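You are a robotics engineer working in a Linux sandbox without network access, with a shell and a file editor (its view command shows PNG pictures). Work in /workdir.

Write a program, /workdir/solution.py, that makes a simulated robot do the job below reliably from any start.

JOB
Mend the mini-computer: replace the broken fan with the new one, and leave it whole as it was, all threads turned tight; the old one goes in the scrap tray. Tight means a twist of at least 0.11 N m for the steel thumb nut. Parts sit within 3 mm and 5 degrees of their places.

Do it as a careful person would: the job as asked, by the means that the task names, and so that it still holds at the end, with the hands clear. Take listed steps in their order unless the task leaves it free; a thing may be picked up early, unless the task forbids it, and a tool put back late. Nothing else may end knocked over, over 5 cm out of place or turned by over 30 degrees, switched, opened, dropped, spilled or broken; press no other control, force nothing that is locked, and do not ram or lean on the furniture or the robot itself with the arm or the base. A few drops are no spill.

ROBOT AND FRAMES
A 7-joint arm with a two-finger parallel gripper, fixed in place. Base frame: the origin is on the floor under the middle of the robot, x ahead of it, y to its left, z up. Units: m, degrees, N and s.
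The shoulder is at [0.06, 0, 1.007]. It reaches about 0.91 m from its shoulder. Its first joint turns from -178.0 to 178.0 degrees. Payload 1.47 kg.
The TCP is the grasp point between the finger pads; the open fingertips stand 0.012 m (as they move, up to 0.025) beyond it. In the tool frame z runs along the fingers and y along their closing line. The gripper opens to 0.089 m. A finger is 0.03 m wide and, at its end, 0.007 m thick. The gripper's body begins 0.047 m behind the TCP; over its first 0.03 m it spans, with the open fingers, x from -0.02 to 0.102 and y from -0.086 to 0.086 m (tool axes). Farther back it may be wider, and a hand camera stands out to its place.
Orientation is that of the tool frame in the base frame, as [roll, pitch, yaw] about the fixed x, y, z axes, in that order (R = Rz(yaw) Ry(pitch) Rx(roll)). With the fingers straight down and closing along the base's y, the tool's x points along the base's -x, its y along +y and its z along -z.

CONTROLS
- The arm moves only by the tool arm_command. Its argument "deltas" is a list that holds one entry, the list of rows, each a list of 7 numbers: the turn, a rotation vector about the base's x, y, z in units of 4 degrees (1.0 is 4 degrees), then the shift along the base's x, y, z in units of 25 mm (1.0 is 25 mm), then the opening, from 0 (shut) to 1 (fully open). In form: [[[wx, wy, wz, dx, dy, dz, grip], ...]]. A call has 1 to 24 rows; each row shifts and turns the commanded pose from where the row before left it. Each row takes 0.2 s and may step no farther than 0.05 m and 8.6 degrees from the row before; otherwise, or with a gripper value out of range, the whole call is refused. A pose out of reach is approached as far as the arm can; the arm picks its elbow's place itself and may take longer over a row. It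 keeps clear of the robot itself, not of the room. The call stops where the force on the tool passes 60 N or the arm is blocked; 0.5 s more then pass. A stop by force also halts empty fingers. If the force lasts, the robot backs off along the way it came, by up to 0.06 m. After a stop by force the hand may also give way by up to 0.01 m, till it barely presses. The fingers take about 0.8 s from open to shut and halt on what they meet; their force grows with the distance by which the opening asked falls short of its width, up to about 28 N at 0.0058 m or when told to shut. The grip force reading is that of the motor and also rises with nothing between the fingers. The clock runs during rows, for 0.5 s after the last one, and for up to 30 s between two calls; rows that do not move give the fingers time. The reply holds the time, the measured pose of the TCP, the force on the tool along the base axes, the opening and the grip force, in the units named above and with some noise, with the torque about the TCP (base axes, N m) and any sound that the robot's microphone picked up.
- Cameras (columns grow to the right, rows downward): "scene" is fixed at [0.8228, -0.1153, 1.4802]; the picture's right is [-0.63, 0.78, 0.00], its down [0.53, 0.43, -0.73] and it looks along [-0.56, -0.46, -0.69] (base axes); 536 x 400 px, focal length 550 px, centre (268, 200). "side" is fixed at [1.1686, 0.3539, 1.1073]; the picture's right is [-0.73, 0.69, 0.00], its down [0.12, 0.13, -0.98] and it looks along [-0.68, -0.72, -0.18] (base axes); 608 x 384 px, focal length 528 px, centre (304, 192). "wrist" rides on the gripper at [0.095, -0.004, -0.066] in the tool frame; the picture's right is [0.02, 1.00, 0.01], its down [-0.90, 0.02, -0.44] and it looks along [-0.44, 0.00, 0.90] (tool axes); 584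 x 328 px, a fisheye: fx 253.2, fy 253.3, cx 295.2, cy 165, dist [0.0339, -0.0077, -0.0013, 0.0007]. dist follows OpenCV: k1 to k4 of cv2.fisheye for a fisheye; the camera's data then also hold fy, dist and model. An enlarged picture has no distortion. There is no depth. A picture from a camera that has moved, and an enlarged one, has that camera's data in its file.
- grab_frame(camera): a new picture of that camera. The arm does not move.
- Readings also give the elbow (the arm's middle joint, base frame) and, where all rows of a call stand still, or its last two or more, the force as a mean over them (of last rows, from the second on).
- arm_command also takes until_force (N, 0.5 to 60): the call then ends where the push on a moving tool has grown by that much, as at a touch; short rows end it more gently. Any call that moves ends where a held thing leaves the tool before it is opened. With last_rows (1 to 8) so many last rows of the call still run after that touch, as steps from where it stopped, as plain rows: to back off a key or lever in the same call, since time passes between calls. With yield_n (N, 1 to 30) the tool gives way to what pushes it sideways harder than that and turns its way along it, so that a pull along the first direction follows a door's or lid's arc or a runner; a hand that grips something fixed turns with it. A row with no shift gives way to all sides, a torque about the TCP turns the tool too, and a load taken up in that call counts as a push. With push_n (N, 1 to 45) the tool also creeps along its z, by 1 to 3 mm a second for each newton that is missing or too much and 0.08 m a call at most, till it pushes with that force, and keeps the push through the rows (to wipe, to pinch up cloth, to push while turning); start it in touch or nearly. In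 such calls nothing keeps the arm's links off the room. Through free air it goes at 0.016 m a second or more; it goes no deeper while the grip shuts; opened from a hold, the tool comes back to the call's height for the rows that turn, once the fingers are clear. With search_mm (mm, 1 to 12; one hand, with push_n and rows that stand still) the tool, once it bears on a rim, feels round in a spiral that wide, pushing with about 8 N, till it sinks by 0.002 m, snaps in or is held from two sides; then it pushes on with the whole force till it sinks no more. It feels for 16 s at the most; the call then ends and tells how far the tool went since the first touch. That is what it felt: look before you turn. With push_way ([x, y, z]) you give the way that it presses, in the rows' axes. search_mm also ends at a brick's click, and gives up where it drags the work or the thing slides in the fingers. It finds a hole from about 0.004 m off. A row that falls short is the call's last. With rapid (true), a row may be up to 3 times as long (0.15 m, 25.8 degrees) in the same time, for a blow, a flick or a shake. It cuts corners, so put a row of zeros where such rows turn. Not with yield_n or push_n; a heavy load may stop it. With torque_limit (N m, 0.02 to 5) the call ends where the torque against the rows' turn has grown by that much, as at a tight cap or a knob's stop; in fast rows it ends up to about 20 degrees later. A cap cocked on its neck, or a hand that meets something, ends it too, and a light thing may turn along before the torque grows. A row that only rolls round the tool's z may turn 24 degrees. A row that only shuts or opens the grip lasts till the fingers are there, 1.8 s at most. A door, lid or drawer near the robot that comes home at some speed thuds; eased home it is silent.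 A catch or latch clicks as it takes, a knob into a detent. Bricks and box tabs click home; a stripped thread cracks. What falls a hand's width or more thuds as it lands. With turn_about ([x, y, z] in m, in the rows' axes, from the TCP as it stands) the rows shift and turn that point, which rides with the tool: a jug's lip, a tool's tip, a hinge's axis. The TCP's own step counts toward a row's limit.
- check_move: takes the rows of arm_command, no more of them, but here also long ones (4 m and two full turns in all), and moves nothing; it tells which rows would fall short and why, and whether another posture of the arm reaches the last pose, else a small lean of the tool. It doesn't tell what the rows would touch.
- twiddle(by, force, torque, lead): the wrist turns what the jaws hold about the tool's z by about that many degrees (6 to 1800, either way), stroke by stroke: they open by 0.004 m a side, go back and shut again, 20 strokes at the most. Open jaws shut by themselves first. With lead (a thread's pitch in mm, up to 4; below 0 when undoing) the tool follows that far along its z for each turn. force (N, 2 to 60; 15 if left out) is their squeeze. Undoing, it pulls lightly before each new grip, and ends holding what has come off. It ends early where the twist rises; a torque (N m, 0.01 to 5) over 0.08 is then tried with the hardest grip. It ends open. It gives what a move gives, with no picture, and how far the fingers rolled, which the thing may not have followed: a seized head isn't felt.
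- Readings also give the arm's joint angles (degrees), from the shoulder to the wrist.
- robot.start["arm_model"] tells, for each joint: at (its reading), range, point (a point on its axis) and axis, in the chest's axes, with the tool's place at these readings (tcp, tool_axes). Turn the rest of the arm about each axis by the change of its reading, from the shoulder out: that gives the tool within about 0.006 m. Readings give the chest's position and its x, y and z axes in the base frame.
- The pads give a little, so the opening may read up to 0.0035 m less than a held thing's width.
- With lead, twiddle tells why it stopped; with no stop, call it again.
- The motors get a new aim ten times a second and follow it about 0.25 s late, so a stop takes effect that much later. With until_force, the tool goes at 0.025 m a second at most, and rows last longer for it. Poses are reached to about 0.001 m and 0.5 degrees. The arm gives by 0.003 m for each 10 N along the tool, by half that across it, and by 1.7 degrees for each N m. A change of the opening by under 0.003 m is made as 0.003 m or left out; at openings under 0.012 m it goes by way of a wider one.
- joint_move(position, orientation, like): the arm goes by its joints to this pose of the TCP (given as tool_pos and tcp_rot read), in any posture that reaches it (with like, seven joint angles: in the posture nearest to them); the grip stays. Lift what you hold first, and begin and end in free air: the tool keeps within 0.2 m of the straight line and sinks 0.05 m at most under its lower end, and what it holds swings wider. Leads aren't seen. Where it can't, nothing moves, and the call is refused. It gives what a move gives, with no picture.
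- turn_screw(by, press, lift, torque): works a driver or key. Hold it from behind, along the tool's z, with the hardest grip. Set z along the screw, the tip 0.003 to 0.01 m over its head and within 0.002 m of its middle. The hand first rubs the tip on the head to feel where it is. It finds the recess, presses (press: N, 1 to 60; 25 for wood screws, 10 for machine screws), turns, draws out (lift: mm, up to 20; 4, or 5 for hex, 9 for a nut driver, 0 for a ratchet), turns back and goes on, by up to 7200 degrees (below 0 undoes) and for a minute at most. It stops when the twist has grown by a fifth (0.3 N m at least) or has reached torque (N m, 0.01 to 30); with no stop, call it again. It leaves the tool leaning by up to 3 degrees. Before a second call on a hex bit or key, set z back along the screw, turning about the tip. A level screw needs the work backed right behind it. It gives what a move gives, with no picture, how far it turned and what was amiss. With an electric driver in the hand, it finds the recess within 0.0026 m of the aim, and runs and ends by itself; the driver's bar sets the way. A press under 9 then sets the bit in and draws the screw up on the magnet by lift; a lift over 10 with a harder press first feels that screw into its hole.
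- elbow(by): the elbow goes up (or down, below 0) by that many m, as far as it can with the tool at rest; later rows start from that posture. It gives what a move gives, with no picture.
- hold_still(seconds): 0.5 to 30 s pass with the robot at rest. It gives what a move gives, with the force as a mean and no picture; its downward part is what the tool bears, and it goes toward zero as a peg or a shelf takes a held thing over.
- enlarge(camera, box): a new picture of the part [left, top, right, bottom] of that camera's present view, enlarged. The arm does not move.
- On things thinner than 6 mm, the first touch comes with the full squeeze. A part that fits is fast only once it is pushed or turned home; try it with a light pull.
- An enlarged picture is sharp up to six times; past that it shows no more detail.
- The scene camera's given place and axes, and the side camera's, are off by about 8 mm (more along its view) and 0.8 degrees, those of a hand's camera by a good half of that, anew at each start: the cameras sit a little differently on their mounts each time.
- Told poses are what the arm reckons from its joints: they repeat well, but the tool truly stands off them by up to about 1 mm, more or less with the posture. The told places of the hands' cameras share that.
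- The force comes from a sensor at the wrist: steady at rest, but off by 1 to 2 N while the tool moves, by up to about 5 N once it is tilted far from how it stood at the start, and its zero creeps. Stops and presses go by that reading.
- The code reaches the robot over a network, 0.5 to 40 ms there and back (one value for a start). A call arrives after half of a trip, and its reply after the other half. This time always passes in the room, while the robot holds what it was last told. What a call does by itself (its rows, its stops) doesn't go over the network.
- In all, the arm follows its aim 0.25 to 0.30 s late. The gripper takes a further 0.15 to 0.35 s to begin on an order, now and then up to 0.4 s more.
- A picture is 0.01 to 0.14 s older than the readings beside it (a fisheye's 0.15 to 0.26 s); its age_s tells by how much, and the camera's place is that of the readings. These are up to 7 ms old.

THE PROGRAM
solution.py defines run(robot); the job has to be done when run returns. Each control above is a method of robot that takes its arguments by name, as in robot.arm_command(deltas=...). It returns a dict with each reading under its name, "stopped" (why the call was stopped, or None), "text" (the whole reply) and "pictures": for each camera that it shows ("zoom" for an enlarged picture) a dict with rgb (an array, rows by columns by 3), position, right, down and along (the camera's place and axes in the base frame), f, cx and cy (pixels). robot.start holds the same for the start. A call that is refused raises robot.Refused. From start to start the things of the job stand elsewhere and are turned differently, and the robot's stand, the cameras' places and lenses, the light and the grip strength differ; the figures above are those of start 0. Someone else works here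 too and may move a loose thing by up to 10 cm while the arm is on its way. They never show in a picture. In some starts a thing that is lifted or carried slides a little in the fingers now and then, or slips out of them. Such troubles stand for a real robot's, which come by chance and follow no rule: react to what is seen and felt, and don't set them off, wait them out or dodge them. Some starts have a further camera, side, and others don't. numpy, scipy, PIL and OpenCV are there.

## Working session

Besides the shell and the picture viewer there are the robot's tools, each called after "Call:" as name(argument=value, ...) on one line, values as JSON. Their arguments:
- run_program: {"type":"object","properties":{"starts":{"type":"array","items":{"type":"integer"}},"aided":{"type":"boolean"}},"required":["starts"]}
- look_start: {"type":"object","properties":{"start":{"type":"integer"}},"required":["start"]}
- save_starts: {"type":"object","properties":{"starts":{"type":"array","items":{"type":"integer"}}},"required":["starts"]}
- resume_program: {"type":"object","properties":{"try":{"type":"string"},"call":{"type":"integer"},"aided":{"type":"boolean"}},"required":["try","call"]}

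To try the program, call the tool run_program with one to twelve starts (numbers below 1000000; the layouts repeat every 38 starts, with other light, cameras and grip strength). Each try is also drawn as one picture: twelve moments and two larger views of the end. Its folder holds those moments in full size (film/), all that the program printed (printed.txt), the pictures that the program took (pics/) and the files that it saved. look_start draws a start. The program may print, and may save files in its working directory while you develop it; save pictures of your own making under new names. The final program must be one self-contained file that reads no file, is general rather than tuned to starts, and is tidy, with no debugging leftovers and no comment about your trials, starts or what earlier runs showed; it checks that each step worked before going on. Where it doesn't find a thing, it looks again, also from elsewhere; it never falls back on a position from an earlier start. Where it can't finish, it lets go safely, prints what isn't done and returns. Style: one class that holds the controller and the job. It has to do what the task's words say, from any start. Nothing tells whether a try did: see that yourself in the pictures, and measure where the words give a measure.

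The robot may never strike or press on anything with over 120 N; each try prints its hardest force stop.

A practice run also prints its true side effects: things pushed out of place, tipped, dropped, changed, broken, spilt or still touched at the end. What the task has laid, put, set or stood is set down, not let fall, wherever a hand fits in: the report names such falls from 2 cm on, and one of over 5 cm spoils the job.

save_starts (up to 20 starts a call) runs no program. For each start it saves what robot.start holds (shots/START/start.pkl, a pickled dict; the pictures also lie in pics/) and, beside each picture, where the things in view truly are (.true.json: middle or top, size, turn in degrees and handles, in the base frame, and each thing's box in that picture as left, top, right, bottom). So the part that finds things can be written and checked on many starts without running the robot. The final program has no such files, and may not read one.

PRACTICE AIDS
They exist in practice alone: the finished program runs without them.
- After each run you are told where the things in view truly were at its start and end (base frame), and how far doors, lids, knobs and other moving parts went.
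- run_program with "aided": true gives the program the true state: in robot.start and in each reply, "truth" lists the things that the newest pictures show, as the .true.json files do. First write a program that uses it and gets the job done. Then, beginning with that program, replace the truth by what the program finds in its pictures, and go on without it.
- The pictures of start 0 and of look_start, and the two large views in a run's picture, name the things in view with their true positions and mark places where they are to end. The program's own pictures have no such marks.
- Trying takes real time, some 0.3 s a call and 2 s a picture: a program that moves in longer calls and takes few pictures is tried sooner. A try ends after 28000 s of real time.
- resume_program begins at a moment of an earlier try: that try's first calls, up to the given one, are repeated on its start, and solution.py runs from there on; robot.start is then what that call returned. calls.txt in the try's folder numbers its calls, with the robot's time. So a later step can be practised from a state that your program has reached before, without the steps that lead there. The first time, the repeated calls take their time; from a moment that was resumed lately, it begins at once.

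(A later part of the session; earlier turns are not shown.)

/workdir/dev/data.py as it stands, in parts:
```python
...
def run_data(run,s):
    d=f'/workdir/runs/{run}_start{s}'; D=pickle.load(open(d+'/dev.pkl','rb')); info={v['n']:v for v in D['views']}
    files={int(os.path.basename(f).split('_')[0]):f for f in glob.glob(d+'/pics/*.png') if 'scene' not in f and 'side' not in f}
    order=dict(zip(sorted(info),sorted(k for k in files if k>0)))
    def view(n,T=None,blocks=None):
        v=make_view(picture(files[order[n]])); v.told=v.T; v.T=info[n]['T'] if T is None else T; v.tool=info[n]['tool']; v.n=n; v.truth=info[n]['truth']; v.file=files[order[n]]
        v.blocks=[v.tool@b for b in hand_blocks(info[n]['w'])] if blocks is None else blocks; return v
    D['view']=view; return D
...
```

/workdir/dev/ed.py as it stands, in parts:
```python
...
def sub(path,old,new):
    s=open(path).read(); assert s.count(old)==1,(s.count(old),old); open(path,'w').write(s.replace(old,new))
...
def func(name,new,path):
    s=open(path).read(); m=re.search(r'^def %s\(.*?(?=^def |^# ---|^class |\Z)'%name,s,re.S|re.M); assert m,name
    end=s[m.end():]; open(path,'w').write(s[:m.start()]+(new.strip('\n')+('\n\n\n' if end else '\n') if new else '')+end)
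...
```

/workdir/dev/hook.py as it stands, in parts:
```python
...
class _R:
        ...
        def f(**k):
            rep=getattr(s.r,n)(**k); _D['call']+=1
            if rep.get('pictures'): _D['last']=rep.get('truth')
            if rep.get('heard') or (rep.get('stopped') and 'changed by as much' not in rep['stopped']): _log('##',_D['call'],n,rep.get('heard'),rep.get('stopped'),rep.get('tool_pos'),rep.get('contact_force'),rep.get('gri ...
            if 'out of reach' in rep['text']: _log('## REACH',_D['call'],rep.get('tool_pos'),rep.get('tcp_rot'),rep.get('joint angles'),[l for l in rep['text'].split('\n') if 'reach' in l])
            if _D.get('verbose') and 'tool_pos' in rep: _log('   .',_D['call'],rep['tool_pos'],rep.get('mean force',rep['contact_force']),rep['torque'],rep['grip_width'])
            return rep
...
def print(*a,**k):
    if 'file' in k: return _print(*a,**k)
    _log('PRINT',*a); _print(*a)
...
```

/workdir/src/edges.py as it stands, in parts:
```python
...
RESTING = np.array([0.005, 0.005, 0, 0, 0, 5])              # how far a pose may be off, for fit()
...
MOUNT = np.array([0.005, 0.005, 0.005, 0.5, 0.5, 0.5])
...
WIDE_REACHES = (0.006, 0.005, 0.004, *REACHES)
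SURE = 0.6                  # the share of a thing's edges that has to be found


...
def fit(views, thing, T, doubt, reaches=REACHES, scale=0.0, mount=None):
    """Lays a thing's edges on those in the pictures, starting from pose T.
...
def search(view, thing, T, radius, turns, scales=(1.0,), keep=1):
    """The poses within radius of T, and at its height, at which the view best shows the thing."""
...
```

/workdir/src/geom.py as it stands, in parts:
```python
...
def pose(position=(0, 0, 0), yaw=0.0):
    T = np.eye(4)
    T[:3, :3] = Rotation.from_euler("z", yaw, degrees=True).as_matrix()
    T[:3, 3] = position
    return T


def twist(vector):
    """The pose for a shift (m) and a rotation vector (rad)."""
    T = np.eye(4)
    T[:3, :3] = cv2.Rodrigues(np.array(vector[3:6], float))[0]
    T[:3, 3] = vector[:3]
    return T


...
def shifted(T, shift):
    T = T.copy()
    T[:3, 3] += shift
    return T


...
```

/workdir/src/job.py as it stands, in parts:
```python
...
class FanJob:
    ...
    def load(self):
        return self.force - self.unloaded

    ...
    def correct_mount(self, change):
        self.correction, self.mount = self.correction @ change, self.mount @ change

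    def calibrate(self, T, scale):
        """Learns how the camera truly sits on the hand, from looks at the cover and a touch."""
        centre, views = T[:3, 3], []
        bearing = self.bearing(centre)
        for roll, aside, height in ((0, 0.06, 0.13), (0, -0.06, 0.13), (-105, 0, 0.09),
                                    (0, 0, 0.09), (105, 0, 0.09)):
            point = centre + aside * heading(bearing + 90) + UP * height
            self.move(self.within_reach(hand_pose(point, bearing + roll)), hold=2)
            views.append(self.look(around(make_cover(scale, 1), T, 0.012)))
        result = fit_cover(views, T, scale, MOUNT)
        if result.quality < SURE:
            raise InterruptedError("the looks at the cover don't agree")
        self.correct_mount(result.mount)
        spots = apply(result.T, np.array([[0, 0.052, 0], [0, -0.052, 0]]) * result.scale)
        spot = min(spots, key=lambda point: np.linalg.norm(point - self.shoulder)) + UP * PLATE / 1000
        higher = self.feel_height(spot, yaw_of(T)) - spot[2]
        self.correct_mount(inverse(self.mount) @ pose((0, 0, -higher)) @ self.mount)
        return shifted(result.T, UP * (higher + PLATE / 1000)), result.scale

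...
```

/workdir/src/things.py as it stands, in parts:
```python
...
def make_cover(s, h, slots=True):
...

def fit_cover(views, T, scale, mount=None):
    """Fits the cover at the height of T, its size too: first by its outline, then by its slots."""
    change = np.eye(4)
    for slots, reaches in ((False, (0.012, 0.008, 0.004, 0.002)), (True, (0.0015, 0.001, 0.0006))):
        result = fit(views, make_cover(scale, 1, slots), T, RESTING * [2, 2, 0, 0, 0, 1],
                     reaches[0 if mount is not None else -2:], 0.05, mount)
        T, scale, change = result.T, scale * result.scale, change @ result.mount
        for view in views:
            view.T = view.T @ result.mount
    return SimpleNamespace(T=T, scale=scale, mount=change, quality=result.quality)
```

```bash
cd /workdir && cat dev/ed.py dev/build.sh dev/build_drop.sh dev/drop.py dev/lg.sh; cat dev/hook.py
```

```text
import re
def sub(path,old,new):
    s=open(path).read(); assert s.count(old)==1,(s.count(old),old); open(path,'w').write(s.replace(old,new))
def method(name,new,path='/workdir/src/job.py'):
    "replace a whole method (or delete it)"
    s=open(path).read(); m=re.search(r'^    def %s\(.*?(?=^    def |^    # ---|^    @|^\ndef |\Z)'%name,s,re.S|re.M); assert m,name
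    open(path,'w').write(s[:m.start()]+(new.strip('\n')+'\n\n' if new else '')+s[m.end():])
def func(name,new,path):
    s=open(path).read(); m=re.search(r'^def %s\(.*?(?=^def |^# ---|^class |\Z)'%name,s,re.S|re.M); assert m,name
    end=s[m.end():]; open(path,'w').write(s[:m.start()]+(new.strip('\n')+('\n\n\n' if end else '\n') if new else '')+end)
J='/workdir/src/job.py'; TH='/workdir/src/things.py'; ED='/workdir/src/edges.py'; GE='/workdir/src/geom.py'; HK='/workdir/dev/hook.py'
cd /workdir; cat src/geom.py src/scene0.py src/edges.py src/things.py src/job.py > solution.py
[ "$1" = final ] || cat dev/hook.py >> solution.py
python -c "import ast;ast.parse(open('solution.py').read())"; wc -l solution.py
# build_drop.sh "names" chance seed
cd /workdir; sh dev/build.sh; echo "DROP='$1'.split(','); CHANCE=$2; SEED=$3; MAXDROPS=99" >> solution.py; cat dev/drop.py >> solution.py

# ======== DROP TEST HOOK ========
_follow=FanJob.follow
def _follow2(self,poses,**o):
    th=self.held
    if th and not o and len(poses)>3 and apart(poses[-1],self.aim)>0.05:
        rng=_D.setdefault('rng',np.random.default_rng(int(self.table*1e7)+SEED)); done=_D.setdefault('dropped',set())
        key=(th.name,sys._getframe(1) and _D.get('step'))
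        if th.name in DROP and key not in done and len(done)<MAXDROPS:
            done.add(key)
            if rng.random()<CHANCE:
                k=int(rng.integers(1,len(poses)-1)); _follow(self,poses[:k])
                self.opening=self.now['grip_width']+0.005; _follow(self,(poses[k:k+2]+[poses[k+1]]*3))
                self.opening=0.0; _follow(self,[self.aim]*3)
                self.now=self.robot.hold_still(seconds=2); rep=self.robot.grab_frame(camera='scene'); tr=rep.get('truth') or []
                _log('DROP',th.name,k,len(poses),_p(self.tool)); _D['lastdrop']=th
                raise InterruptedError('DROP '+th.name)
    return _follow(self,poses,**o)
FanJob.follow=_follow2
_attempt=FanJob.attempt
def _attempt2(self,step,*a):
    _D['step']=step.__name__; return _attempt(self,step,*a)
FanJob.attempt=_attempt2
# lg.sh run start from to [exclude-regex]
awk -v a=$3 -v b=$4 '$1>=a && $1<=b' /workdir/runs/$1_start$2/log.txt | grep -v -E "${5:-settle|= wind|holds_fast|close_on nut|locate |release}" | sed -E 's/ +/ /g; s/\[ /[/g; s/ \]/]/g; s/\) d \[[^]]*\]/)/; s/ corr .*//; s/ t0\.0//g; s/-> None //; s/ dyaw/ dy/; s/ tilt 0//; s/seen/s/; s/ ff28//' | cut -c1-170


# ======== DEV HOOK ========
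import pickle, traceback, time, sys
np.set_printoptions(precision=2,suppress=True,linewidth=250)
_L=open('log.txt','w'); _D=dict(depth=0,job=None,n=0,truth={},fits=[],views=[])
def _vec(T): return np.r_[T[:3,3]*1000,Rotation.from_matrix(T[:3,:3]).as_rotvec(degrees=True)]
def _p(T): return '(%.1f %.1f %.1f y%.1f t%.1f)'%(*T[:3,3]*1000,yaw_of(T),min(tilt_of(T),180-tilt_of(T)))
def _log(*a):
    j=_D['job']; print('%6.1f'%(j.now['t'] if j else 0),' '*_D['depth'],*a,file=_L,flush=True)
def _s(a):
    if hasattr(a,'name'): return a.name
    if hasattr(a,'rgb'): return 'view%s'%getattr(a,'n','')
    if isinstance(a,np.ndarray) and a.shape==(4,4): return _p(a)
    if isinstance(a,float): return '%.4f'%a
    if isinstance(a,(list,tuple)): return '['+' '.join(map(_s,a))+']'
    return str(a)
def _wrap(name,after=None,before=True):
    f=getattr(FanJob,name,None)
    if f is None: return
    def g(self,*a,**k):
        _D['job']=self
        if before: _log(name,*map(_s,a),k or '')
        _D['depth']+=1
        try: r=f(self,*a,**k)
        except Exception as e:
            if not getattr(e,'seen',0): _log('!!!',name,repr(e)); e.seen=1
            raise
        finally: _D['depth']-=1
        if after: _log('=',name,*([] if before else map(_s,a)),'->',_s(r),after(self,*a))
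        return r
    g.__name__=name; setattr(FanJob,name,g)
_st=lambda j,*a:'tool %s F%s Tq%s w%.1f ff%.0f'%(_p(j.tool),j.force,j.now['torque'],j.now['grip_width']*1000,j.now['finger_force'])
for _n in 'survey find locate pick put_aside remove_nut start_nut tighten learn_seat scrap install check_seat recover find_tray centre_on release tip_up let_go seize unscrew'.split(): _wrap(_n)
for _n in 'find_computer calibrate feel_height parking_place'.split(): _wrap(_n,lambda j,*a:'corr %s'%_vec(j.correction),False)
for _n in 'lower_onto wind holds_fast close_on press_home feel_in turn_hard lift in_place in_tray'.split(): _wrap(_n,_st,False)
_wrap('settle',lambda j,T,*a:'err %s F%s'%(np.r_[(j.tool-T)[:3,3]*1000,rotation_between(T,j.tool)],j.force),False)
_wrap('check_hold',lambda j,*a:'in_hand %s'%_vec(np.diag([1.,-1,-1,1])@j.in_hand),False)
_wrap('take_up',lambda j,*a:'in_hand %s'%_vec(np.diag([1.,-1,-1,1])@j.in_hand),False)
_wrap('make_computer',lambda j,*a:'mm %s table %.4f'%((j.mm*1e5),j.table),False)
_look=FanJob.look
def _look2(self,*a):
    v=_look(self,*a); v.n=_D['call']; _D['views'].append(dict(n=v.n,T=v.T,tool=v.tool,w=self.now['grip_width'],truth=_D.get('last'))); return v
FanJob.look=_look2
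_NAMES={'cover':'vented cover','case':'mini computer','clamp':'blue fan clamp','nut':'steel thumb nut'}
_fit=fit
def fit(views,thing,T,doubt,*a,**k):
    r=_fit(views,thing,T,doubt,*a,**k); tr=''
    c=[t for t in _D.get('last') or [] if t['name']==_NAMES.get(thing.name,thing.name) and 'centre' in t]
    if c:
        t=min(c,key=lambda t:np.linalg.norm(np.array(t['centre'])-r.T[:3,3]))
        tr='TRUE d%s dyaw %.1f tilt %s'%(((np.r_[t['centre'][:2],t['foot_top_z'][0]]-r.T[:3,3])*1000).round(1),wrap(t['yaw']-yaw_of(r.T),thing.period or 360),t.get('tilt'))
    by=sys._getframe(1).f_code.co_name
    if by=='check_hold':
        if _D.get('ch',(0,0))[0]==views[0].n and r.quality<=_D['ch'][1]+0.02: return r
        _D['ch']=(views[0].n,r.quality)
    _log('fit',thing.name,[getattr(v,'n',0) for v in views],'q%.2f n%d'%(r.quality,r.found),_p(r.T),'d',_vec(inverse(T)@r.T),tr)
    _D['fits'].append(dict(name=thing.name,views=[(v.n,v.T,list(v.blocks)) for v in views],T0=T,T=r.T,q=r.quality,doubt=doubt,mm=getattr(_D['job'],'mm',None),by=sys._getframe(1).f_code.co_name))
    return r
_search=search
def search(view,thing,T,*a,**k):
    t=time.process_time(); r=_search(view,thing,T,*a,**k); t=time.process_time()-t
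    if t>0.3 or r[0].score<0.6 or thing.name=='stud': _log('search',thing.name,view.n,['%.2f %s'%(g.score,_p(g.T)) for g in r],'from',_p(T),'%.1fs'%t)
    return r
class _R:
    def __init__(s,r): s.r=r; s.start=r.start; s.Refused=r.Refused; _D['call']=0
    def __getattr__(s,n):
        def f(**k):
            rep=getattr(s.r,n)(**k); _D['call']+=1
            if rep.get('pictures'): _D['last']=rep.get('truth')
            if rep.get('heard') or (rep.get('stopped') and 'changed by as much' not in rep['stopped']): _log('##',_D['call'],n,rep.get('heard'),rep.get('stopped'),rep.get('tool_pos'),rep.get('contact_force'),rep.get('grip_width'))
            if 'out of reach' in rep['text']: _log('## REACH',_D['call'],rep.get('tool_pos'),rep.get('tcp_rot'),rep.get('joint angles'),[l for l in rep['text'].split('\n') if 'reach' in l])
            if _D.get('verbose') and 'tool_pos' in rep: _log('   .',_D['call'],rep['tool_pos'],rep.get('mean force',rep['contact_force']),rep['torque'],rep['grip_width'])
            return rep
        return f
_press=FanJob.press_home
def _press2(self,*a):
    _D['verbose']=1
    try: return _press(self,*a)
    finally: _D['verbose']=0
FanJob.press_home=_press2
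_print=print
def print(*a,**k):
    if 'file' in k: return _print(*a,**k)
    _log('PRINT',*a); _print(*a)
def run(robot):
    j=FanJob(_R(robot)); _D['job']=j
    try: j.work()
    except Exception: _log(traceback.format_exc()); _print(traceback.format_exc()[-600:])
    pickle.dump(dict(fits=_D['fits'],views=_D['views'],mat=getattr(j,'mat',None),unknown=getattr(j,'unknown',None),plan0=None if j.plan is None else j.plan[0,0]),open('dev.pkl','wb'))
    _print('t',j.now['t'],'calls',_D['call'])
```

```bash
cd /workdir && head -60 runs/032_start34/log.txt | cut -c1-230; ls runs | tail -8; ls shots | tr '\n' ' '
```

```text
   0.0  survey 
   3.8    search cover 4 ['0.99 (346.5 -406.8 835.6 y1.4 t0.0)'] from (389.0 -386.8 835.6 y0.0 t0.0) 1.1s
   3.8    fit cover [4] q0.98 n126 (346.6 -406.2 835.6 y2.4 t0.0) d [0.08 0.57 0.   0.   0.   0.97] TRUE d[ -1.6 -15.8 -40.6] dyaw -0.4 tilt 0
   3.8    fit cover [4] q0.99 n398 (346.5 -406.3 835.6 y2.4 t0.0) d [-0.05 -0.06  0.    0.    0.    0.01] TRUE d[ -1.5 -15.7 -40.6] dyaw -0.4 tilt 0
   7.6    fit cover [7] q0.99 n127 (338.4 -413.1 835.6 y2.3 t0.0) d [-0.65  0.71  0.    0.    0.   -0.04] TRUE d[  6.6  -8.9 -40.6] dyaw -0.3 tilt 0
   7.6    fit cover [7] q1.00 n399 (338.4 -413.1 835.6 y2.3 t0.0) d [ 0.01 -0.05  0.    0.    0.   -0.04] TRUE d[  6.6  -8.9 -40.6] dyaw -0.3 tilt 0
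   7.6   = find_computer -> [(341.4 -408.6 790.5 y2.4 t0.0) 1.0407] corr [0. 0. 0. 0. 0. 0.]
  28.4    fit cover [10, 13, 16, 19, 22] q0.56 n339 (340.4 -418.3 790.5 y2.0 t0.0) d [-1.43 -9.69  0.    0.    0.   -0.42] TRUE d[ 4.6 -3.7  4.5] dyaw 0.0 tilt 0
  28.4    fit cover [10, 13, 16, 19, 22] q0.68 n1311 (341.5 -419.3 790.5 y2.3 t0.0) d [ 1.06 -1.01  0.    0.    0.    0.34] TRUE d[ 3.5 -2.7  4.5] dyaw -0.3 tilt 0
  42.8    = feel_height [ 0.34 -0.37  0.79] 2.3836 -> 0.7979 corr [ 2.84 -6.28  1.39  0.64  0.57 -0.03]
  42.8   = calibrate (341.4 -408.6 790.5 y2.4 t0.0) 1.0407 -> [(341.5 -419.3 797.9 y2.3 t0.0) 1.0421] corr [ 2.6  -4.02 -2.45  0.64  0.57 -0.03]
  42.8   = make_computer (341.5 -419.3 797.9 y2.3 t0.0) 1.0421 -> None mm [104.21 104.21 100.  ] table 0.7399
  55.0   = parking_place nut -> (413.5 -275.3 739.9 y2.3 t0.0) corr [ 2.6  -4.02 -2.45  0.64  0.57 -0.03]
  73.3   = feel_height [ 0.41 -0.28  0.74] 2.3037 -> 0.7416 corr [ 2.6  -4.02 -2.45  0.64  0.57 -0.03]
  73.3   = make_computer (341.5 -419.3 797.9 y2.3 t0.0) 1.0421 -> None mm [104.21 104.21  97.07] table 0.7416
  73.3  find_tray 
  78.6   search scrap tray 50 ['1.00 (104.1 -492.6 741.6 y78.0 t0.0)'] from (104.1 -494.6 741.6 y0.0 t0.0) 0.6s
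  78.6   fit scrap tray [50] q1.00 n132 (105.3 -491.8 741.6 y77.2 t0.0) d [ 0.99 -1.05  0.    0.    0.   -0.79] TRUE d[ 1.7 -4.2  0.4] dyaw -0.2 tilt 0
  78.6  find new fan 
  82.9   search new fan 54 ['0.99 (127.5 -342.3 741.6 y-62.5 t0.0)', '0.32 (335.5 -576.3 741.6 y-85.9 t0.0)', '0.30 (357.5 -382.3 741.6 y-62.5 t0.0)'] from (213.5 -471.3 741.6 y-72.0 t0.0) 0.7s
  82.9   fit new fan [54] q1.00 n196 (127.6 -341.9 741.6 y-60.7 t0.0) d [-0.28  0.22  0.    0.    0.    1.79] TRUE d[ 1.4 -2.1  0.4] dyaw -0.3 tilt 0
  87.7   fit new fan [58] q1.00 n196 (126.5 -341.3 741.6 y-60.8 t0.0) d [-1.07 -0.63  0.    0.    0.   -0.03] TRUE d[ 2.5 -2.7  0.4] dyaw -0.2 tilt 0
  87.7   fit new fan [58] q1.00 n196 (126.5 -341.3 741.6 y-60.8 t0.0) d [ 0.29 -0.25  0.    0.    0.   -0.02] TRUE d[ 2.5 -2.7  0.4] dyaw -0.2 tilt 0
  90.2   fit new fan [58] q1.00 n196 (126.5 -341.3 741.6 y-60.8 t0.0) d [-0.  0.  0.  0.  0.  0.] TRUE d[ 2.5 -2.7  0.4] dyaw -0.2 tilt 0
  90.2   fit new fan [58] q1.00 n196 (126.5 -341.3 741.6 y-60.8 t0.0) d [-0.  0.  0.  0.  0.  0.] TRUE d[ 2.5 -2.7  0.4] dyaw -0.2 tilt 0
  90.2   fit new fan [58, 61] q1.00 n392 (126.3 -340.9 740.9 y-60.8 t0.1) d [-0.48  0.03 -0.78  0.13  0.03 -0.04] TRUE d[ 2.7 -3.1  1.1] dyaw -0.2 tilt 0
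  90.2  remove_nut nut 
  90.2   locate cover 
  94.8    fit cover [65] q0.95 n382 (340.8 -423.0 795.0 y2.3 t0.0) d [-0.84 -3.67  0.    0.    0.    0.04] TRUE d[ 4.2  1.  -0. ] dyaw -0.3 tilt 0
  94.8    fit cover [65] q0.95 n382 (340.8 -423.0 795.0 y2.3 t0.0) d [ 0.5  -0.13  0.    0.    0.    0.04] TRUE d[ 4.2  1.  -0. ] dyaw -0.3 tilt 0
  97.3    fit cover [65] q0.95 n382 (340.8 -423.0 795.0 y2.3 t0.0) d [-0.   -0.01  0.    0.    0.    0.  ] TRUE d[ 4.2  1.  -0. ] dyaw -0.3 tilt 0
  97.3    fit cover [65] q0.95 n382 (340.8 -423.0 795.0 y2.3 t0.0) d [-0.   -0.01  0.    0.    0.    0.  ] TRUE d[ 4.2  1.  -0. ] dyaw -0.3 tilt 0
  97.3    fit cover [65, 68] q0.95 n753 (340.9 -423.2 795.0 y2.2 t0.4) d [ 0.07 -0.19 -0.03  0.42 -0.08 -0.1 ] TRUE d[4.1 1.2 0. ] dyaw -0.2 tilt 0
  97.3   locate nut 
 101.1    fit nut [71] q0.94 n115 (416.8 -354.7 797.9 y2.2 t0.0) d [ 0.05  0.37  0.    0.    0.   -0.  ] TRUE d[ 3.2 -3.3  0.1] dyaw 179.8 tilt 0
 101.1    fit nut [71] q0.66 n74 (416.5 -354.6 797.9 y121.9 t0.0) d [ 0.24 -0.52  0.    0.    0.   -0.33] TRUE d[ 3.5 -3.4  0.1] dyaw -29.9 tilt 0
 101.1    fit nut [71] q0.41 n40 (415.9 -353.8 797.9 y2.2 t0.0) d [-0.75  1.31  0.    0.    0.   -0.  ] TRUE d[ 4.1 -4.2  0.1] dyaw 179.8 tilt 0
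 101.1   centre_on nut 1 
 111.1    = settle (416.8 -354.7 845.4 y27.2 t0.0) -> None err [-0.68 -0.07  0.52 -0.05  0.09 -0.07] F[0.02 0.12 0.33]
 114.4    = settle (416.8 -354.7 829.4 y27.2 t0.0) -> None err [-0.68  0.03  0.06 -0.05  0.09 -0.07] F[0.02 0.2  0.32]
 119.6    = wind nut -180.0000 -> False tool (415.9 -355.2 829.8 y-152.8 t0.2) F[0.2 0.5 0.4] Tq[-0.07, 0.03, -0.01] w26.0 ff0
 120.8    = settle (416.8 -354.7 829.4 y-152.8 t0.0) -> None err [-0.68 -0.07 -0.14  0.09 -0.18  0.33] F[0.07 0.28 0.44]
 121.8    fit nut [82, 87] q0.20 n52 (417.3 -355.3 798.5 y2.2 t0.0) d [ 0.51 -0.62  0.51  0.    0.   -0.  ] TRUE d[ 2.7 -2.7 -0.5] dyaw 179.8 tilt 0
 121.8   unscrew nut 
 122.6    = wind nut 0.0000 -> False tool (416.1 -354.8 829.3 y-152.5 t0.2) F[0.08 0.24 0.47] Tq[-0.04, 0.01, -0.01] w26.0 ff0
 123.8    = settle (416.8 -354.7 829.4 y-152.8 t0.0) -> None err [-0.68 -0.07 -0.14  0.09 -0.18  0.33] F[0.09 0.29 0.47]
 125.5    = close_on nut -> None tool (416.6 -356.3 830.0 y-153.0 t0.4) F[ 1.47 -2.13  0.4 ] Tq[-0.18, 0.04, 0.0] w17.6 ff28
 128.7    = wind nut 216 0.0000 -> False tool (417.6 -352.0 830.5 y63.4 t0.3) F[0.8 4.1 4. ] Tq[-0.01, -0.08, -0.02] w17.6 ff28
 133.6    = holds_fast -> True tool (417.6 -352.0 830.5 y63.7 t0.2) F[-0.4  5.2  4.7] Tq[0.09, -0.15, -0.02] w17.6 ff28
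 138.7    = wind nut -216.0000 -> False tool (416.3 -354.5 829.8 y-152.9 t0.1) F[-0.3  0.   0.5] Tq[0.01, -0.03, -0.01] w26.4 ff0
 139.9    = settle (416.8 -354.7 829.9 y-152.8 t0.0) -> None err [-0.38 -0.07  0.01  0.09  0.05  0.13] F[0.18 0.04 0.48]
 141.7    = close_on nut -> None tool (416.0 -354.1 829.9 y-152.7 t0.2) F[-0.84  1.36  1.  ] Tq[0.03, 0.05, 0.0] w17.2 ff28
 144.8    = wind nut 216 0.0000 -> False tool (417.3 -352.5 830.4 y63.9 t0.2) F[0.1 4.5 2.7] Tq[-0.03, 0.06, -0.01] w17.2 ff28
 148.3    = holds_fast -> True tool (417.3 -352.5 830.4 y63.9 t0.4) F[0.1 4.1 2.9] Tq[0.04, -0.06, -0.01] w17.2 ff28
 153.5    = wind nut -216.0000 -> False tool (415.6 -354.7 829.6 y-153.0 t0.2) F[0.1 0.1 0.5] Tq[-0.01, 0.02, -0.02] w26.0 ff0
 157.0    = settle (416.8 -354.7 830.3 y-152.8 t0.0) -> None err [ 0.42 -0.37  0.26 -0.13 -0.18  0.13] F[0.14 0.2  0.62]
 158.5    = close_on nut -> None tool (416.8 -353.7 830.5 y-152.6 t0.1) F[-0.87  1.98  1.61] Tq[0.06, 0.09, 0.0] w17.6 ff28
 161.7    = wind nut 216 0.0000 -> False tool (417.1 -353.5 831.0 y63.2 t0.2) F[-0.8  3.4  1.4] Tq[0.04, -0.02, -0.02] w17.6 ff28
 165.2    = holds_fast -> True tool (417.2 -353.5 830.9 y63.1 t0.3) F[-0.4  4.1  0.9] Tq[0.04, 0.02, 0.0] w17.6 ff28
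 169.9    = wind nut -216.0000 -> False tool (416.9 -354.4 831.2 y-153.2 t0.2) F[0.2 0.  0.5] Tq[0.01, 0.03, -0.01] w26.0 ff0
031_start26
031_start27
032_start28
032_start29
032_start30
032_start32
032_start33
032_start34
0 1 10 11 12 13 14 15 16 17 18 19 2 20 21 22 23 24 25 26 27 28 29 3 30 31 32 33 34 35 36 37 4 5 6 7 8 9 
```

```bash
cd /workdir && for d in runs/02[0-9]_* runs/03*; do [ -f $d/log.txt ] && echo -n "$(basename $d | sed 's/start//'): " && grep -E "fit cover \[[0-9]+, [0-9]+, [0-9]+, " $d/log.txt | grep -oE "q[01]\.[0-9]+" | tr '\n' ' ' && grep "= calibrate" $d/log.txt | sed -E 's/.*corr //; s/ +/ /g' | head -1; done 2>/dev/null | awk 'NF>2' | cut -c1-100 | tail -60; cat dev/data.py dev/pv.py
```

```text
025_13: 025_15: 025_16: 025_18: 025_19: 025_3: 025_31: 025_4: 025_5: 025_6: 025_8: 025_9: 026_13: q0
026_8: q0.95 q0.93 [ 1.22 2.18 -5.53 0.17 -0.36 -0.09]
027_16: q0.92 q0.93 [ 1.88 0.26 -2.82 -0.12 0.26 -0.01]
027_3: q0.95 q0.95 [-1.94 -1.63 4.93 -0.3 -0.17 -0.19]
027_31: q0.92 q0.94 [ 0.25 -1.81 1.2 0.17 0.39 -0. ]
027_5: q0.93 q0.93 [ 6.07 -6.6 -2.28 -0.24 0.01 0.19]
029_14: q0.94 q0.95 [-1.71 -1.73 -6.41 0.03 -0.17 0.2 ]
029_3: q0.94 q0.95 [-1.86 -1.19 4.7 -0.19 -0.21 -0.24]
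030_15: q0.94 q0.94 [ 2.61 -4.56 2.84 -0.34 -0.42 -0.01]
030_18: q0.92 q0.96 [ 1.44 -4.06 -6.83 -0.45 -0.46 0.06]
030_19: q0.93 q0.94 [ 2.3 -2.67 3.1 -0.23 -0.54 0.12]
030_20: q0.93 q0.95 [ 0.04 -1.09 -11.06 -0.54 -0.22 -0.1 ]
030_21: q0.94 q0.93 [ 4.18 -2.6 0.36 -0.02 -0.34 0.51]
030_22: q0.95 q0.96 [-0.48 -2.52 2.38 -0.04 -0.33 -0.32]
030_23: q0.95 q0.93 [ 2.94 -1.87 6.53 0.39 -0.03 -0.08]
030_24: q0.95 q0.95 [-1.22 -1.72 -7.44 -0.12 0.07 -0.14]
030_25: q0.91 q0.94 [ 5.18 -2.68 -9.56 0.07 0.18 -0.33]
030_4: q0.94 q0.95 [-1.07 3.11 -5.11 -0.07 0.56 -0.11]
030_6: q0.92 q0.92 [ 0.93 -3.46 -2.55 0.01 0.1 0.19]
030_9: q0.96 q0.96 [ 2.52 0.07 5.87 -0.53 0.38 0.09]
031_26: q0.95 q0.96 [ 6.01 4.79 7.25 -0.38 -0.09 -0.23]
031_27: q0.94 q0.94 [-1.02 0.97 -4.84 -0.35 -0.15 0.06]
032_28: q0.93 q0.95 [ 0.9 -2.75 2.66 0.17 -0.59 0.27]
032_29: q0.94 q0.94 [ 1.42 3.7 6.2 -0.04 -0.4 0.1 ]
032_30: q0.93 q0.94 [-2.73 -4.5 -2.28 -0.06 -0.12 -0.27]
032_32: q0.93 q0.94 [-0.36 -3.59 5.84 0.5 -0.48 -0.61]
032_33: q0.96 q0.97 [ 3.17 -3.41 0.72 0.31 0.04 0.17]
032_34: q0.56 q0.68 [ 2.6 -4.02 -2.45 0.64 0.57 -0.03]
import glob, json, pickle, os, sys, time
SURE=0.6
def load_src(*names):
    for n in names: exec(compile(open(f'/workdir/src/{n}.py').read(),n,'exec'),globals())
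load_src('geom','scene0','edges','things')
def picture(f):
    d=json.load(open(f[:-4]+'.json')); d['rgb']=cv2.imread(f)[:,:,::-1]; return d
def survey(s,run='012'):
    d=f'/workdir/runs/{run}_start{s}'; meta=pickle.load(open(d+'/meta.pkl','rb'))
    fs=[f for f in sorted(glob.glob(d+'/pics/*.png')) if '/000_' not in f]
    out=[]
    for m,f in zip(meta,fs):
        v=make_view(picture(f),blocks=[m['tool']@b for b in hand_blocks(m['w'])]); v.tool=m['tool']; v.tag=m['tag']; v.truth=m['truth']; v.meta=m; v.file=f; out.append(v)
    return out
def truth(vs,name):
    for v in vs:
        r=[t for t in v.truth if t['name']==name]
        if len(r)==(2 if 'nut' in name else 1): return r if 'nut' in name else r[0]
def rect(v,T,hx,hy,res):
    xs=np.arange(-hx,hx,res)+res/2; ys=np.arange(hy,-hy,-res)-res/2
    X,Y=np.meshgrid(xs,ys); px=project(v,apply(T,np.dstack([X,Y,0*X]))).astype(np.float32)
    return cv2.remap(v.rgb,px[...,0],px[...,1],cv2.INTER_CUBIC)
def ticks(im,hx,hy,res,step=0.01):
    im=np.ascontiguousarray(im[:,:,::-1])
    for k in range(-20,21):
        c=int(round((k*step+hx)/res)); r=int(round((hy-k*step)/res))
        cv2.line(im,(c,0),(c,12),(0,255,255)); cv2.putText(im,str(round(k*step*1000)),(c-8,24),0,0.4,(0,255,255))
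        cv2.line(im,(0,r),(12,r),(0,255,255)); cv2.putText(im,str(round(k*step*1000)),(14,r+4),0,0.4,(0,255,255))
        for j in range(-20,21): cv2.circle(im,(c,int(round((hy-j*step)/res))),1,(0,255,255),-1)
    return im
STARTS=[0,1,2,3,9,15,17,20,29,31,32,34]
def old(run,n):
    f=glob.glob(f'/workdir/runs/{run}_start0/pic{n:02d}*.pkl')[0]; d=pickle.load(open(f,'rb'))
    T=pose(d['p']); T[:3,:3]=d['R']; v=make_view(d['pic']); v.tool=T; v.truth=d['truth']; v.file=f; return v

def draw(v,thing,T,k=1,crop=None,im=None):
    if im is None: im=cv2.resize(np.ascontiguousarray(v.rgb[:,:,::-1]),None,fx=k,fy=k,interpolation=cv2.INTER_CUBIC)
    sh=in_sight(v,thing,T,v.T)
    if len(sh):
        px=project(v,apply(T,sh[:,:3]))
        m=find_edges(v,sh,T,v.T,0.0006); miss=np.sum((project(v,apply(T,m.shape[:,:3]))-m.pixels)*m.across,1); good={tuple(p) for p in m.shape[:,:3][np.abs(miss)<m.close]}
        for p,q in zip(px,sh): cv2.circle(im,tuple(np.rint(((p+0.5)*k-0.5)*8).astype(int)),10,(0,255,255) if tuple(q[:3]) in good else (0,0,255),-1,cv2.LINE_AA,3)
        if crop:
            c=(px.min(0)+px.max(0))/2*k; r=(px.max(0)-px.min(0)).max()*k*crop/2
            im=cv2.getRectSubPix(im,(int(2*r),int(2*r)),tuple(map(float,c)))
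    return im
def sheet(ims,cols,w,out='/workdir/v/a.png',labels=None):
    ims=[cv2.resize(i,(w,int(w*i.shape[0]/i.shape[1])),interpolation=cv2.INTER_AREA) for i in ims]; h=max(i.shape[0] for i in ims)
    ims=[np.pad(i,((0,h-i.shape[0]),(0,0),(0,0))) for i in ims]
    for i,l in zip(ims,labels or []): cv2.putText(i,l,(3,14),0,0.5,(255,0,255),1)
    while len(ims)%cols: ims.append(ims[0]*0)
    cv2.imwrite(out,np.vstack([np.hstack(ims[i:i+cols]) for i in range(0,len(ims),cols)]))
np.set_printoptions(precision=2,suppress=True,linewidth=200)
def vec(T): return np.r_[T[:3,3]*1000,Rotation.from_matrix(T[:3,:3]).as_rotvec(degrees=True)]
def resid(v,thing,T,reach=0.0008):
    "rows of shape + residual in mm (at the point's depth) along the picture's normal"
    sh=in_sight(v,thing,T,v.T); m=find_edges(v,sh,T,v.T,reach); P=apply(T,m.shape[:,:3])
    r=-np.sum((project(v,P)-m.pixels)*m.across,1)*((P-v.T[:3,3])@v.T[:3,2])/v.f[0]*1000
    idx={tuple(p):i for i,p in enumerate(sh[:,:3])}
    return sh[[idx[tuple(p)] for p in m.shape[:,:3]]],r
def run_data(run,s):
    d=f'/workdir/runs/{run}_start{s}'; D=pickle.load(open(d+'/dev.pkl','rb')); info={v['n']:v for v in D['views']}
    files={int(os.path.basename(f).split('_')[0]):f for f in glob.glob(d+'/pics/*.png') if 'scene' not in f and 'side' not in f}
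    order=dict(zip(sorted(info),sorted(k for k in files if k>0)))
    def view(n,T=None,blocks=None):
        v=make_view(picture(files[order[n]])); v.told=v.T; v.T=info[n]['T'] if T is None else T; v.tool=info[n]['tool']; v.n=n; v.truth=info[n]['truth']; v.file=files[order[n]]
        v.blocks=[v.tool@b for b in hand_blocks(info[n]['w'])] if blocks is None else blocks; return v
    D['view']=view; return D
def model(name,mm):
    s,h=mm[0]*1000,mm[2]*1000
    return {'cover':lambda:make_cover(s,h),'case':lambda:make_case(s,h),'clamp':lambda:make_clamp(s,h),'nut':lambda:make_nut(s,h),'stud':lambda:make_stud(s,h),'new fan':lambda:make_fan('new fan',s,h,BLUE),'broken fan':lambda:make_fan('broken fan',s,h,BRIGHT)}[name]()
# pv.py cols width run:start:view[:crop] ...   draws the best fits of that view
exec(open('/workdir/dev/data.py').read())
ims=[]
for a in sys.argv[3:]:
    run,s,n,*c=a.split(':'); D=run_data(run,s); v=D['view'](int(n)); im=np.ascontiguousarray(v.rgb[:,:,::-1])
    fs=[f for f in D['fits'] if f['views'][0][0]==int(n)]
    for name in (dict.fromkeys(f['name'] for f in fs) if c else []):
        f=max((f for f in fs if f['name']==name),key=lambda f:f['q'])
        th=make_tray(1) if name=='scrap tray' else model(name,f['mm']); im=draw(D['view'](*f['views'][0]),th,f['T'],im=im)
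    ims.append(im)
sheet(ims,int(sys.argv[1]),int(sys.argv[2]),labels=sys.argv[3:])
```

```bash
cd /workdir && cat > dev/cal2.py <<'EOF'
exec(open('/workdir/dev/data.py').read())
runs=[('032',34),('032',32),('031',26),('030',25),('030',20),('027',5),('027',16),('027',31),('030',18),('032',29)]
rng=np.random.default_rng(int(sys.argv[1]))
for run,s in runs:
    D=run_data(run,s); f=[f for f in D['fits'] if len(f['views'])==5]
    log=open(f'/workdir/runs/{run}_start{s}/log.txt').read(); import re
    scale=float(re.search(r'find_computer -> \[\(.*?\) ([\d.]+)\]',log).group(1))
    out=[]
    for k in range(3):
        M=twist(np.r_[rng.normal(0,0.004,3),np.radians(rng.normal(0,0.3,3))]*(k>0)); T=shifted(f[0]['T0'],rng.normal(0,0.005,3)*(k>0))
        mk=lambda:[D['view'](n,Tv@M,b) for n,Tv,b in f[0]['views']]
        a=fit_cover(mk(),T,scale,MOUNT)
        views=mk(); t=time.time()
        g=[search(v,make_cover(scale,1,False),T,0.035,[0],np.geomspace(0.88,1.14,9))[0] for v in views]
        T2=shifted(T,np.mean([(x.T-T)[:3,3] for x in g],axis=0)); s2=scale*np.median([x.scale for x in g])
        b=fit_cover(views,T2,s2,MOUNT)
        out.append('%.2f %.2f (min score %.2f, %.0fs)'%(a.quality,b.quality,min(x.score for x in g),time.time()-t))
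    print(run,s,' | '.join(out),flush=True)
EOF
python dev/cal2.py 0
```

```text
032 34 0.77 0.94 (min score 0.84, 0s) | 0.74 0.45 (min score 0.83, 0s) | 0.57 0.61 (min score 0.83, 0s)
032 32 0.94 0.94 (min score 0.95, 0s) | 0.94 0.94 (min score 0.96, 0s) | 0.93 0.94 (min score 0.95, 0s)
031 26 0.96 0.96 (min score 0.96, 0s) | 0.84 0.96 (min score 0.96, 0s) | 0.41 0.96 (min score 0.94, 0s)
030 25 0.94 0.94 (min score 0.92, 0s) | 0.13 0.54 (min score 0.92, 0s) | 0.15 0.42 (min score 0.92, 0s)
030 20 0.95 0.95 (min score 0.95, 0s) | 0.95 0.95 (min score 0.94, 0s) | 0.95 0.95 (min score 0.94, 0s)
027 5 0.93 0.93 (min score 0.97, 0s) | 0.93 0.93 (min score 0.97, 0s) | 0.28 0.93 (min score 0.95, 0s)
027 16 0.93 0.93 (min score 0.95, 0s) | 0.70 0.93 (min score 0.96, 0s) | 0.93 0.93 (min score 0.94, 0s)
027 31 0.94 0.94 (min score 0.95, 0s) | 0.94 0.94 (min score 0.95, 0s) | 0.94 0.94 (min score 0.93, 0s)
030 18 0.96 0.96 (min score 0.96, 0s) | 0.73 0.96 (min score 0.97, 0s) | 0.96 0.96 (min score 0.96, 0s)
032 29 0.94 0.94 (min score 0.86, 0s) | 0.61 0.94 (min score 0.88, 0s) | 0.94 0.94 (min score 0.88, 0s)
```

```bash
cd /workdir && cat > /tmp/e.py <<'EOF'
exec(open('/workdir/dev/ed.py').read())
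func('fit_cover','''
def fit_cover(views, T, scale, mount=None):
    """Fits the cover at the height of T, its size too: first by its outline, then by its slots."""
    change = np.eye(4)
    for slots, reaches in ((False, (0.006, 0.004, 0.002)), (True, (0.0015, 0.001, 0.0006))):
        result = fit(views, make_cover(scale, 1, slots), T, RESTING * [2, 2, 0, 0, 0, 1],
                     reaches, 0.05, mount)
        T, scale, change = result.T, scale * result.scale, change @ result.mount
        for view in views:
            view.T = view.T @ result.mount
    return SimpleNamespace(T=T, scale=scale, mount=change, quality=result.quality)


def rough_mount(views, T, scale):
    """The camera's shift that makes the rays to the cover meet, and the cover's pose and size."""
    outline, scales = make_cover(1, 1, False), scale * np.geomspace(0.84, 1.2, 13)
    guesses = [search(view, outline, T, 0.04, [0], scales)[0] for view in views]
    seen = [fit_cover([view], guess.T, guess.scale) for view, guess in zip(views, guesses)]
    rays = np.array([(own.T - view.T)[:3, 3] for view, own in zip(views, seen)])
    rows = np.hstack([np.cross([*view.T[:3, :3].T, *-np.eye(2, 3), (T - view.T)[:3, 3]], ray)
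                      for view, ray in zip(views, rays)]).T
    solution = np.linalg.lstsq(rows[:, :5], rows[:, 5], rcond=None)[0]
    change = pose(solution[:3])
    for view in views:
        view.T = view.T @ change
    sizes = [own.scale * (T - view.T)[2, 3] / ray[2] for view, own, ray in zip(views, seen, rays)]
    return change, shifted(T, (*solution[3:], 0)), np.median(sizes)
''',TH)
sub(J,'''        result = fit_cover(views, T, scale, MOUNT)
        if result.quality < SURE:
            raise InterruptedError("the looks at the cover don't agree")
        self.correct_mount(result.mount)
''','''        change, T, scale = rough_mount(views, T, scale)
        result = fit_cover(views, T, scale, MOUNT)
        if result.quality < CERTAIN:
            raise InterruptedError("the looks at the cover don't agree")
        self.correct_mount(change @ result.mount)
''')
sub(ED,'''SURE = 0.6                  # the share of a thing's edges that has to be found
''','''SURE, CERTAIN = 0.6, 0.78   # the share of a thing's edges that has to be found
''')
EOF
python /tmp/e.py && python - <<'EOF'
s=open('/workdir/dev/cal2.py').read()
a=s.index('        a=fit_cover'); b=s.index('    print(run,s')
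s=s[:a]+'''        views=mk(); t=time.time(); c,T2,s2=rough_mount(views,T,scale); b=fit_cover(views,T2,s2,MOUNT)
        out.append('%.2f %s %.4f %s'%(b.quality,vec(M@c@b.mount),b.scale,vec(b.T)[:2]))
'''+s[b:].replace("' | '.join","'\\n       '.join").replace("flush=True","re.search(r'feel_height.*(corr.*)',log).group(1),flush=True")
open('/workdir/dev/cal2.py','w').write(s)
EOF
python dev/cal2.py 0
```

```text
032 34 0.94 [  1.76 -10.15  -0.58   0.54   0.59  -0.01] 1.0423 [ 344.65 -421.88]
       0.94 [  1.85 -10.96   0.78   0.54   0.59  -0.01] 1.0423 [ 344.64 -421.88]
       0.94 [  1.96 -12.04   2.62   0.54   0.59  -0.01] 1.0422 [ 344.64 -421.88] corr [ 2.84 -6.28  1.39  0.64  0.57 -0.03]
032 32 0.94 [-0.53  0.61 -0.31  0.5  -0.48 -0.61] 0.9879 [ 593.38 -155.71]
       0.94 [-0.55  1.36 -1.4   0.5  -0.48 -0.61] 0.9879 [ 593.39 -155.71]
       0.94 [-0.59  2.47 -3.02  0.51 -0.48 -0.61] 0.9879 [ 593.39 -155.71] corr [-0.53  0.61 -0.31  0.5  -0.48 -0.61]
031 26 0.96 [ 5.95  7.94  0.88 -0.38 -0.09 -0.23] 1.0258 [ 390.72 -590.55]
       0.96 [ 5.93  9.48 -2.19 -0.37 -0.1  -0.24] 1.0259 [ 390.71 -590.55]
       0.96 [ 5.94  8.36  0.03 -0.38 -0.09 -0.23] 1.0259 [ 390.72 -590.55] corr [ 5.94  7.94  0.88 -0.38 -0.09 -0.23]
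030 25 0.94 [ 4.96 -8.19 -1.83  0.07  0.18 -0.33] 1.0798 [ 386.37 -577.21]
       0.93 [  4.78 -12.12   3.63   0.06   0.19  -0.32] 1.0797 [ 386.37 -577.21]
       0.94 [ 5.04 -6.37 -4.36  0.07  0.18 -0.33] 1.0798 [ 386.38 -577.22] corr [ 4.96 -8.19 -1.83  0.07  0.18 -0.33]
030 20 0.95 [ 0.17 -6.23 -1.6  -0.54 -0.22 -0.1 ] 0.9812 [ 474.6  -454.56]
       0.95 [ 0.21 -8.07  1.78 -0.54 -0.22 -0.1 ] 0.9812 [ 474.6  -454.57]
       0.95 [ 0.17 -6.27 -1.54 -0.54 -0.23 -0.1 ] 0.9812 [ 474.6  -454.56] corr [ 0.17 -6.23 -1.6  -0.54 -0.22 -0.1 ]
027 5 0.93 [ 6.1  -7.25 -1.06 -0.24  0.01  0.19] 0.8690 [ 253.32 -531.65]
       0.93 [ 6.19 -9.28  2.68 -0.24  0.01  0.2 ] 0.8690 [ 253.31 -531.66]
       0.93 [ 6.13 -7.96  0.25 -0.24  0.01  0.19] 0.8690 [ 253.32 -531.65] corr [ 6.1  -7.25 -1.06 -0.24  0.01  0.19]
027 16 0.93 [ 1.83 -1.21 -0.1  -0.12  0.26 -0.01] 0.8743 [ 400.13 -619.69]
       0.93 [ 1.8  -1.79  0.96 -0.12  0.26 -0.01] 0.8742 [ 400.13 -619.69]
       0.93 [ 1.87 -0.37 -1.65 -0.12  0.26 -0.01] 0.8743 [ 400.13 -619.69] corr [ 1.83 -1.21 -0.1  -0.12  0.26 -0.01]
027 31 0.94 [ 0.26 -1.98  1.48  0.17  0.39 -0.  ] 0.9386 [ 239.6  -681.64]
       0.94 [ 0.22 -1.54  0.79  0.17  0.39 -0.  ] 0.9386 [ 239.6  -681.64]
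       0.94 [ 0.11 -0.46 -0.9   0.17  0.39 -0.  ] 0.9386 [ 239.6  -681.64] corr [ 0.26 -1.98  1.48  0.17  0.39 -0.  ]
030 18 0.96 [ 1.6  -7.47 -0.67 -0.45 -0.46  0.06] 1.0600 [ 451.77 -506.37]
       0.96 [ 1.42 -3.59 -7.63 -0.44 -0.45  0.06] 1.0600 [ 451.77 -506.35]
       0.96 [ 1.51 -5.38 -4.41 -0.44 -0.46  0.06] 1.0600 [ 451.77 -506.36] corr [ 1.6  -7.47 -0.67 -0.45 -0.46  0.06]
032 29 0.94 [ 1.46  6.65  1.36 -0.04 -0.4   0.1 ] 1.1504 [ 294.49 -593.07]
       0.94 [ 1.43  4.81  4.37 -0.04 -0.4   0.11] 1.1503 [ 294.49 -593.07]
       0.94 [ 1.43  4.49  4.89 -0.04 -0.4   0.11] 1.1503 [ 294.49 -593.07] corr [ 1.46  6.64  1.36 -0.04 -0.4   0.1 ]
```

```bash
cd /workdir && cat > dev/nutq.py <<'EOF'
import glob,pickle,numpy as np,collections,sys
rows=[]
for d in sorted(glob.glob('/workdir/runs/0[23][0-9]_*/dev.pkl')):
    if int(d.split('/')[3][:3])<24: continue
    D=pickle.load(open(d,'rb')); V={v['n']:v for v in D['views']}; best={}
    for f in D['fits']:
        if f['name']=='nut' and f['by']=='measure_nut':
            n=f['views'][0][0]; best.setdefault(n,[]).append(f)
    for n,fs in best.items():
        k=int(np.argmax([f['q']-0.08*(i%3>0) for i,f in enumerate(fs)])); f=fs[k]
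        tr=[t for t in V[n]['truth'] or [] if 'nut' in t['name'] and 'centre' in t]
        e=min([np.linalg.norm(np.array(t['centre'][:2])-f['T'][:2,3]) for t in tr] or [1])
        rows.append((f['q'],k%3,e,V[n]['w'],d.split('/')[3],n))
for lab,sel in (('true open',lambda r:r[2]<0.007 and r[3]>0.08),('true gauge',lambda r:r[2]<0.007 and r[3]<0.08),('false',lambda r:r[2]>=0.007)):
    for p in range(3):
        q=sorted(r for r in rows if sel(r) and r[1]==p)
        print(lab,p,len(q),[('%.2f'%r[0],r[4][:3]+r[4][9:],r[5]) for r in (q[:6] if lab!='false' else q[::-1][:6])])
EOF
python dev/nutq.py
```

```text
true open 0 102 [('0.77', '03234', 667), ('0.80', '03234', 211), ('0.80', '03234', 207), ('0.81', '0268', 71), ('0.84', '0275', 687), ('0.84', '0309', 72)]
true open 1 4 [('0.69', '03230', 635), ('0.77', '03230', 600), ('0.82', '03230', 196), ('0.88', '03230', 192)]
true open 2 0 []
true gauge 0 44 [('0.67', '03234', 678), ('0.87', '0275', 566), ('0.89', '03020', 792), ('0.89', '03018', 637), ('0.90', '03023', 699), ('0.90', '02613', 597)]
true gauge 1 2 [('0.82', '03230', 612), ('0.93', '03230', 645)]
true gauge 2 0 []
false 0 107 [('0.75', '03234', 957), ('0.72', '03234', 1338), ('0.71', '03234', 1154), ('0.70', '03234', 1027), ('0.68', '03234', 1521), ('0.68', '03234', 842)]
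false 1 69 [('0.72', '03234', 1335), ('0.72', '03234', 1017), ('0.72', '03234', 825), ('0.72', '03234', 947), ('0.71', '03234', 1289), ('0.70', '03234', 1630)]
false 2 7 [('0.61', '03234', 736), ('0.60', '03234', 739), ('0.59', '03234', 1105), ('0.47', '03234', 984), ('0.47', '03234', 1241), ('0.43', '03234', 1329)]
```

```bash
cd /workdir && grep -l REACH runs/0[23][0-9]*/log.txt; for f in $(grep -l REACH runs/03[0-9]*/log.txt); do grep -B4 -m2 REACH $f | cut -c1-330; done; python - <<'EOF'
import pickle
s=pickle.load(open('/workdir/shots/0/start.pkl','rb')); print(s['arm_model']['range'])
EOF
```

```text
runs/031_start27/log.txt
 685.3     fit clamp [428, 431] q0.61 n201 (253.9 -410.2 767.0 y20.9 t67.9) d [ -2.86 -13.75  -0.49  16.35  -1.8  -15.34] TRUE d[  3.1  -7.8 -11. ] dyaw 0.1 tilt 99
 685.3   = parking_place clamp None -> (254.9 -437.6 758.5 y-0.2 t0.0) corr [-1.02  0.97 -4.84 -0.35 -0.15  0.06]
 685.3   pick clamp (254.9 -437.6 758.5 y-0.2 t0.0) 
 685.3    seize clamp (275.5 -434.6 754.7 y-133.8 t70.8) 
 688.8     ## REACH 434 [0.2517, -0.4124, 0.9856] [118.7, 6.0, -135.9] [-63.0, 67.6, 25.5, 20.3, -34.3, 154.8, 70.9] ['out of reach, approached as far as the arm can: row 10 (row 10: the arm is stretched; short by 0.007 m and 7.0 degrees)']
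 691.7     !!! seize InterruptedError('a pose is out of reach')
 691.7  PRINT Disturbed: a pose is out of reach
 691.7  recover 
 695.1   ## REACH 437 [0.2506, -0.4105, 1.0012] [118.9, 6.0, -135.8] [-54.7, 64.5, -15.5, 23.3, -8.2, 151.9, 57.6] ['out of reach, approached as far as the arm can: row 5 (row 5: the arm is stretched; short by 0.005 m and 0.0 degrees)']
[[-175.0, 175.0], [-116.0, 118.0], [-175.0, 175.0], [-3.0, 181.0], [-175.0, 175.0], [-95.0, 178.0], [-175.0, 175.0]]
```

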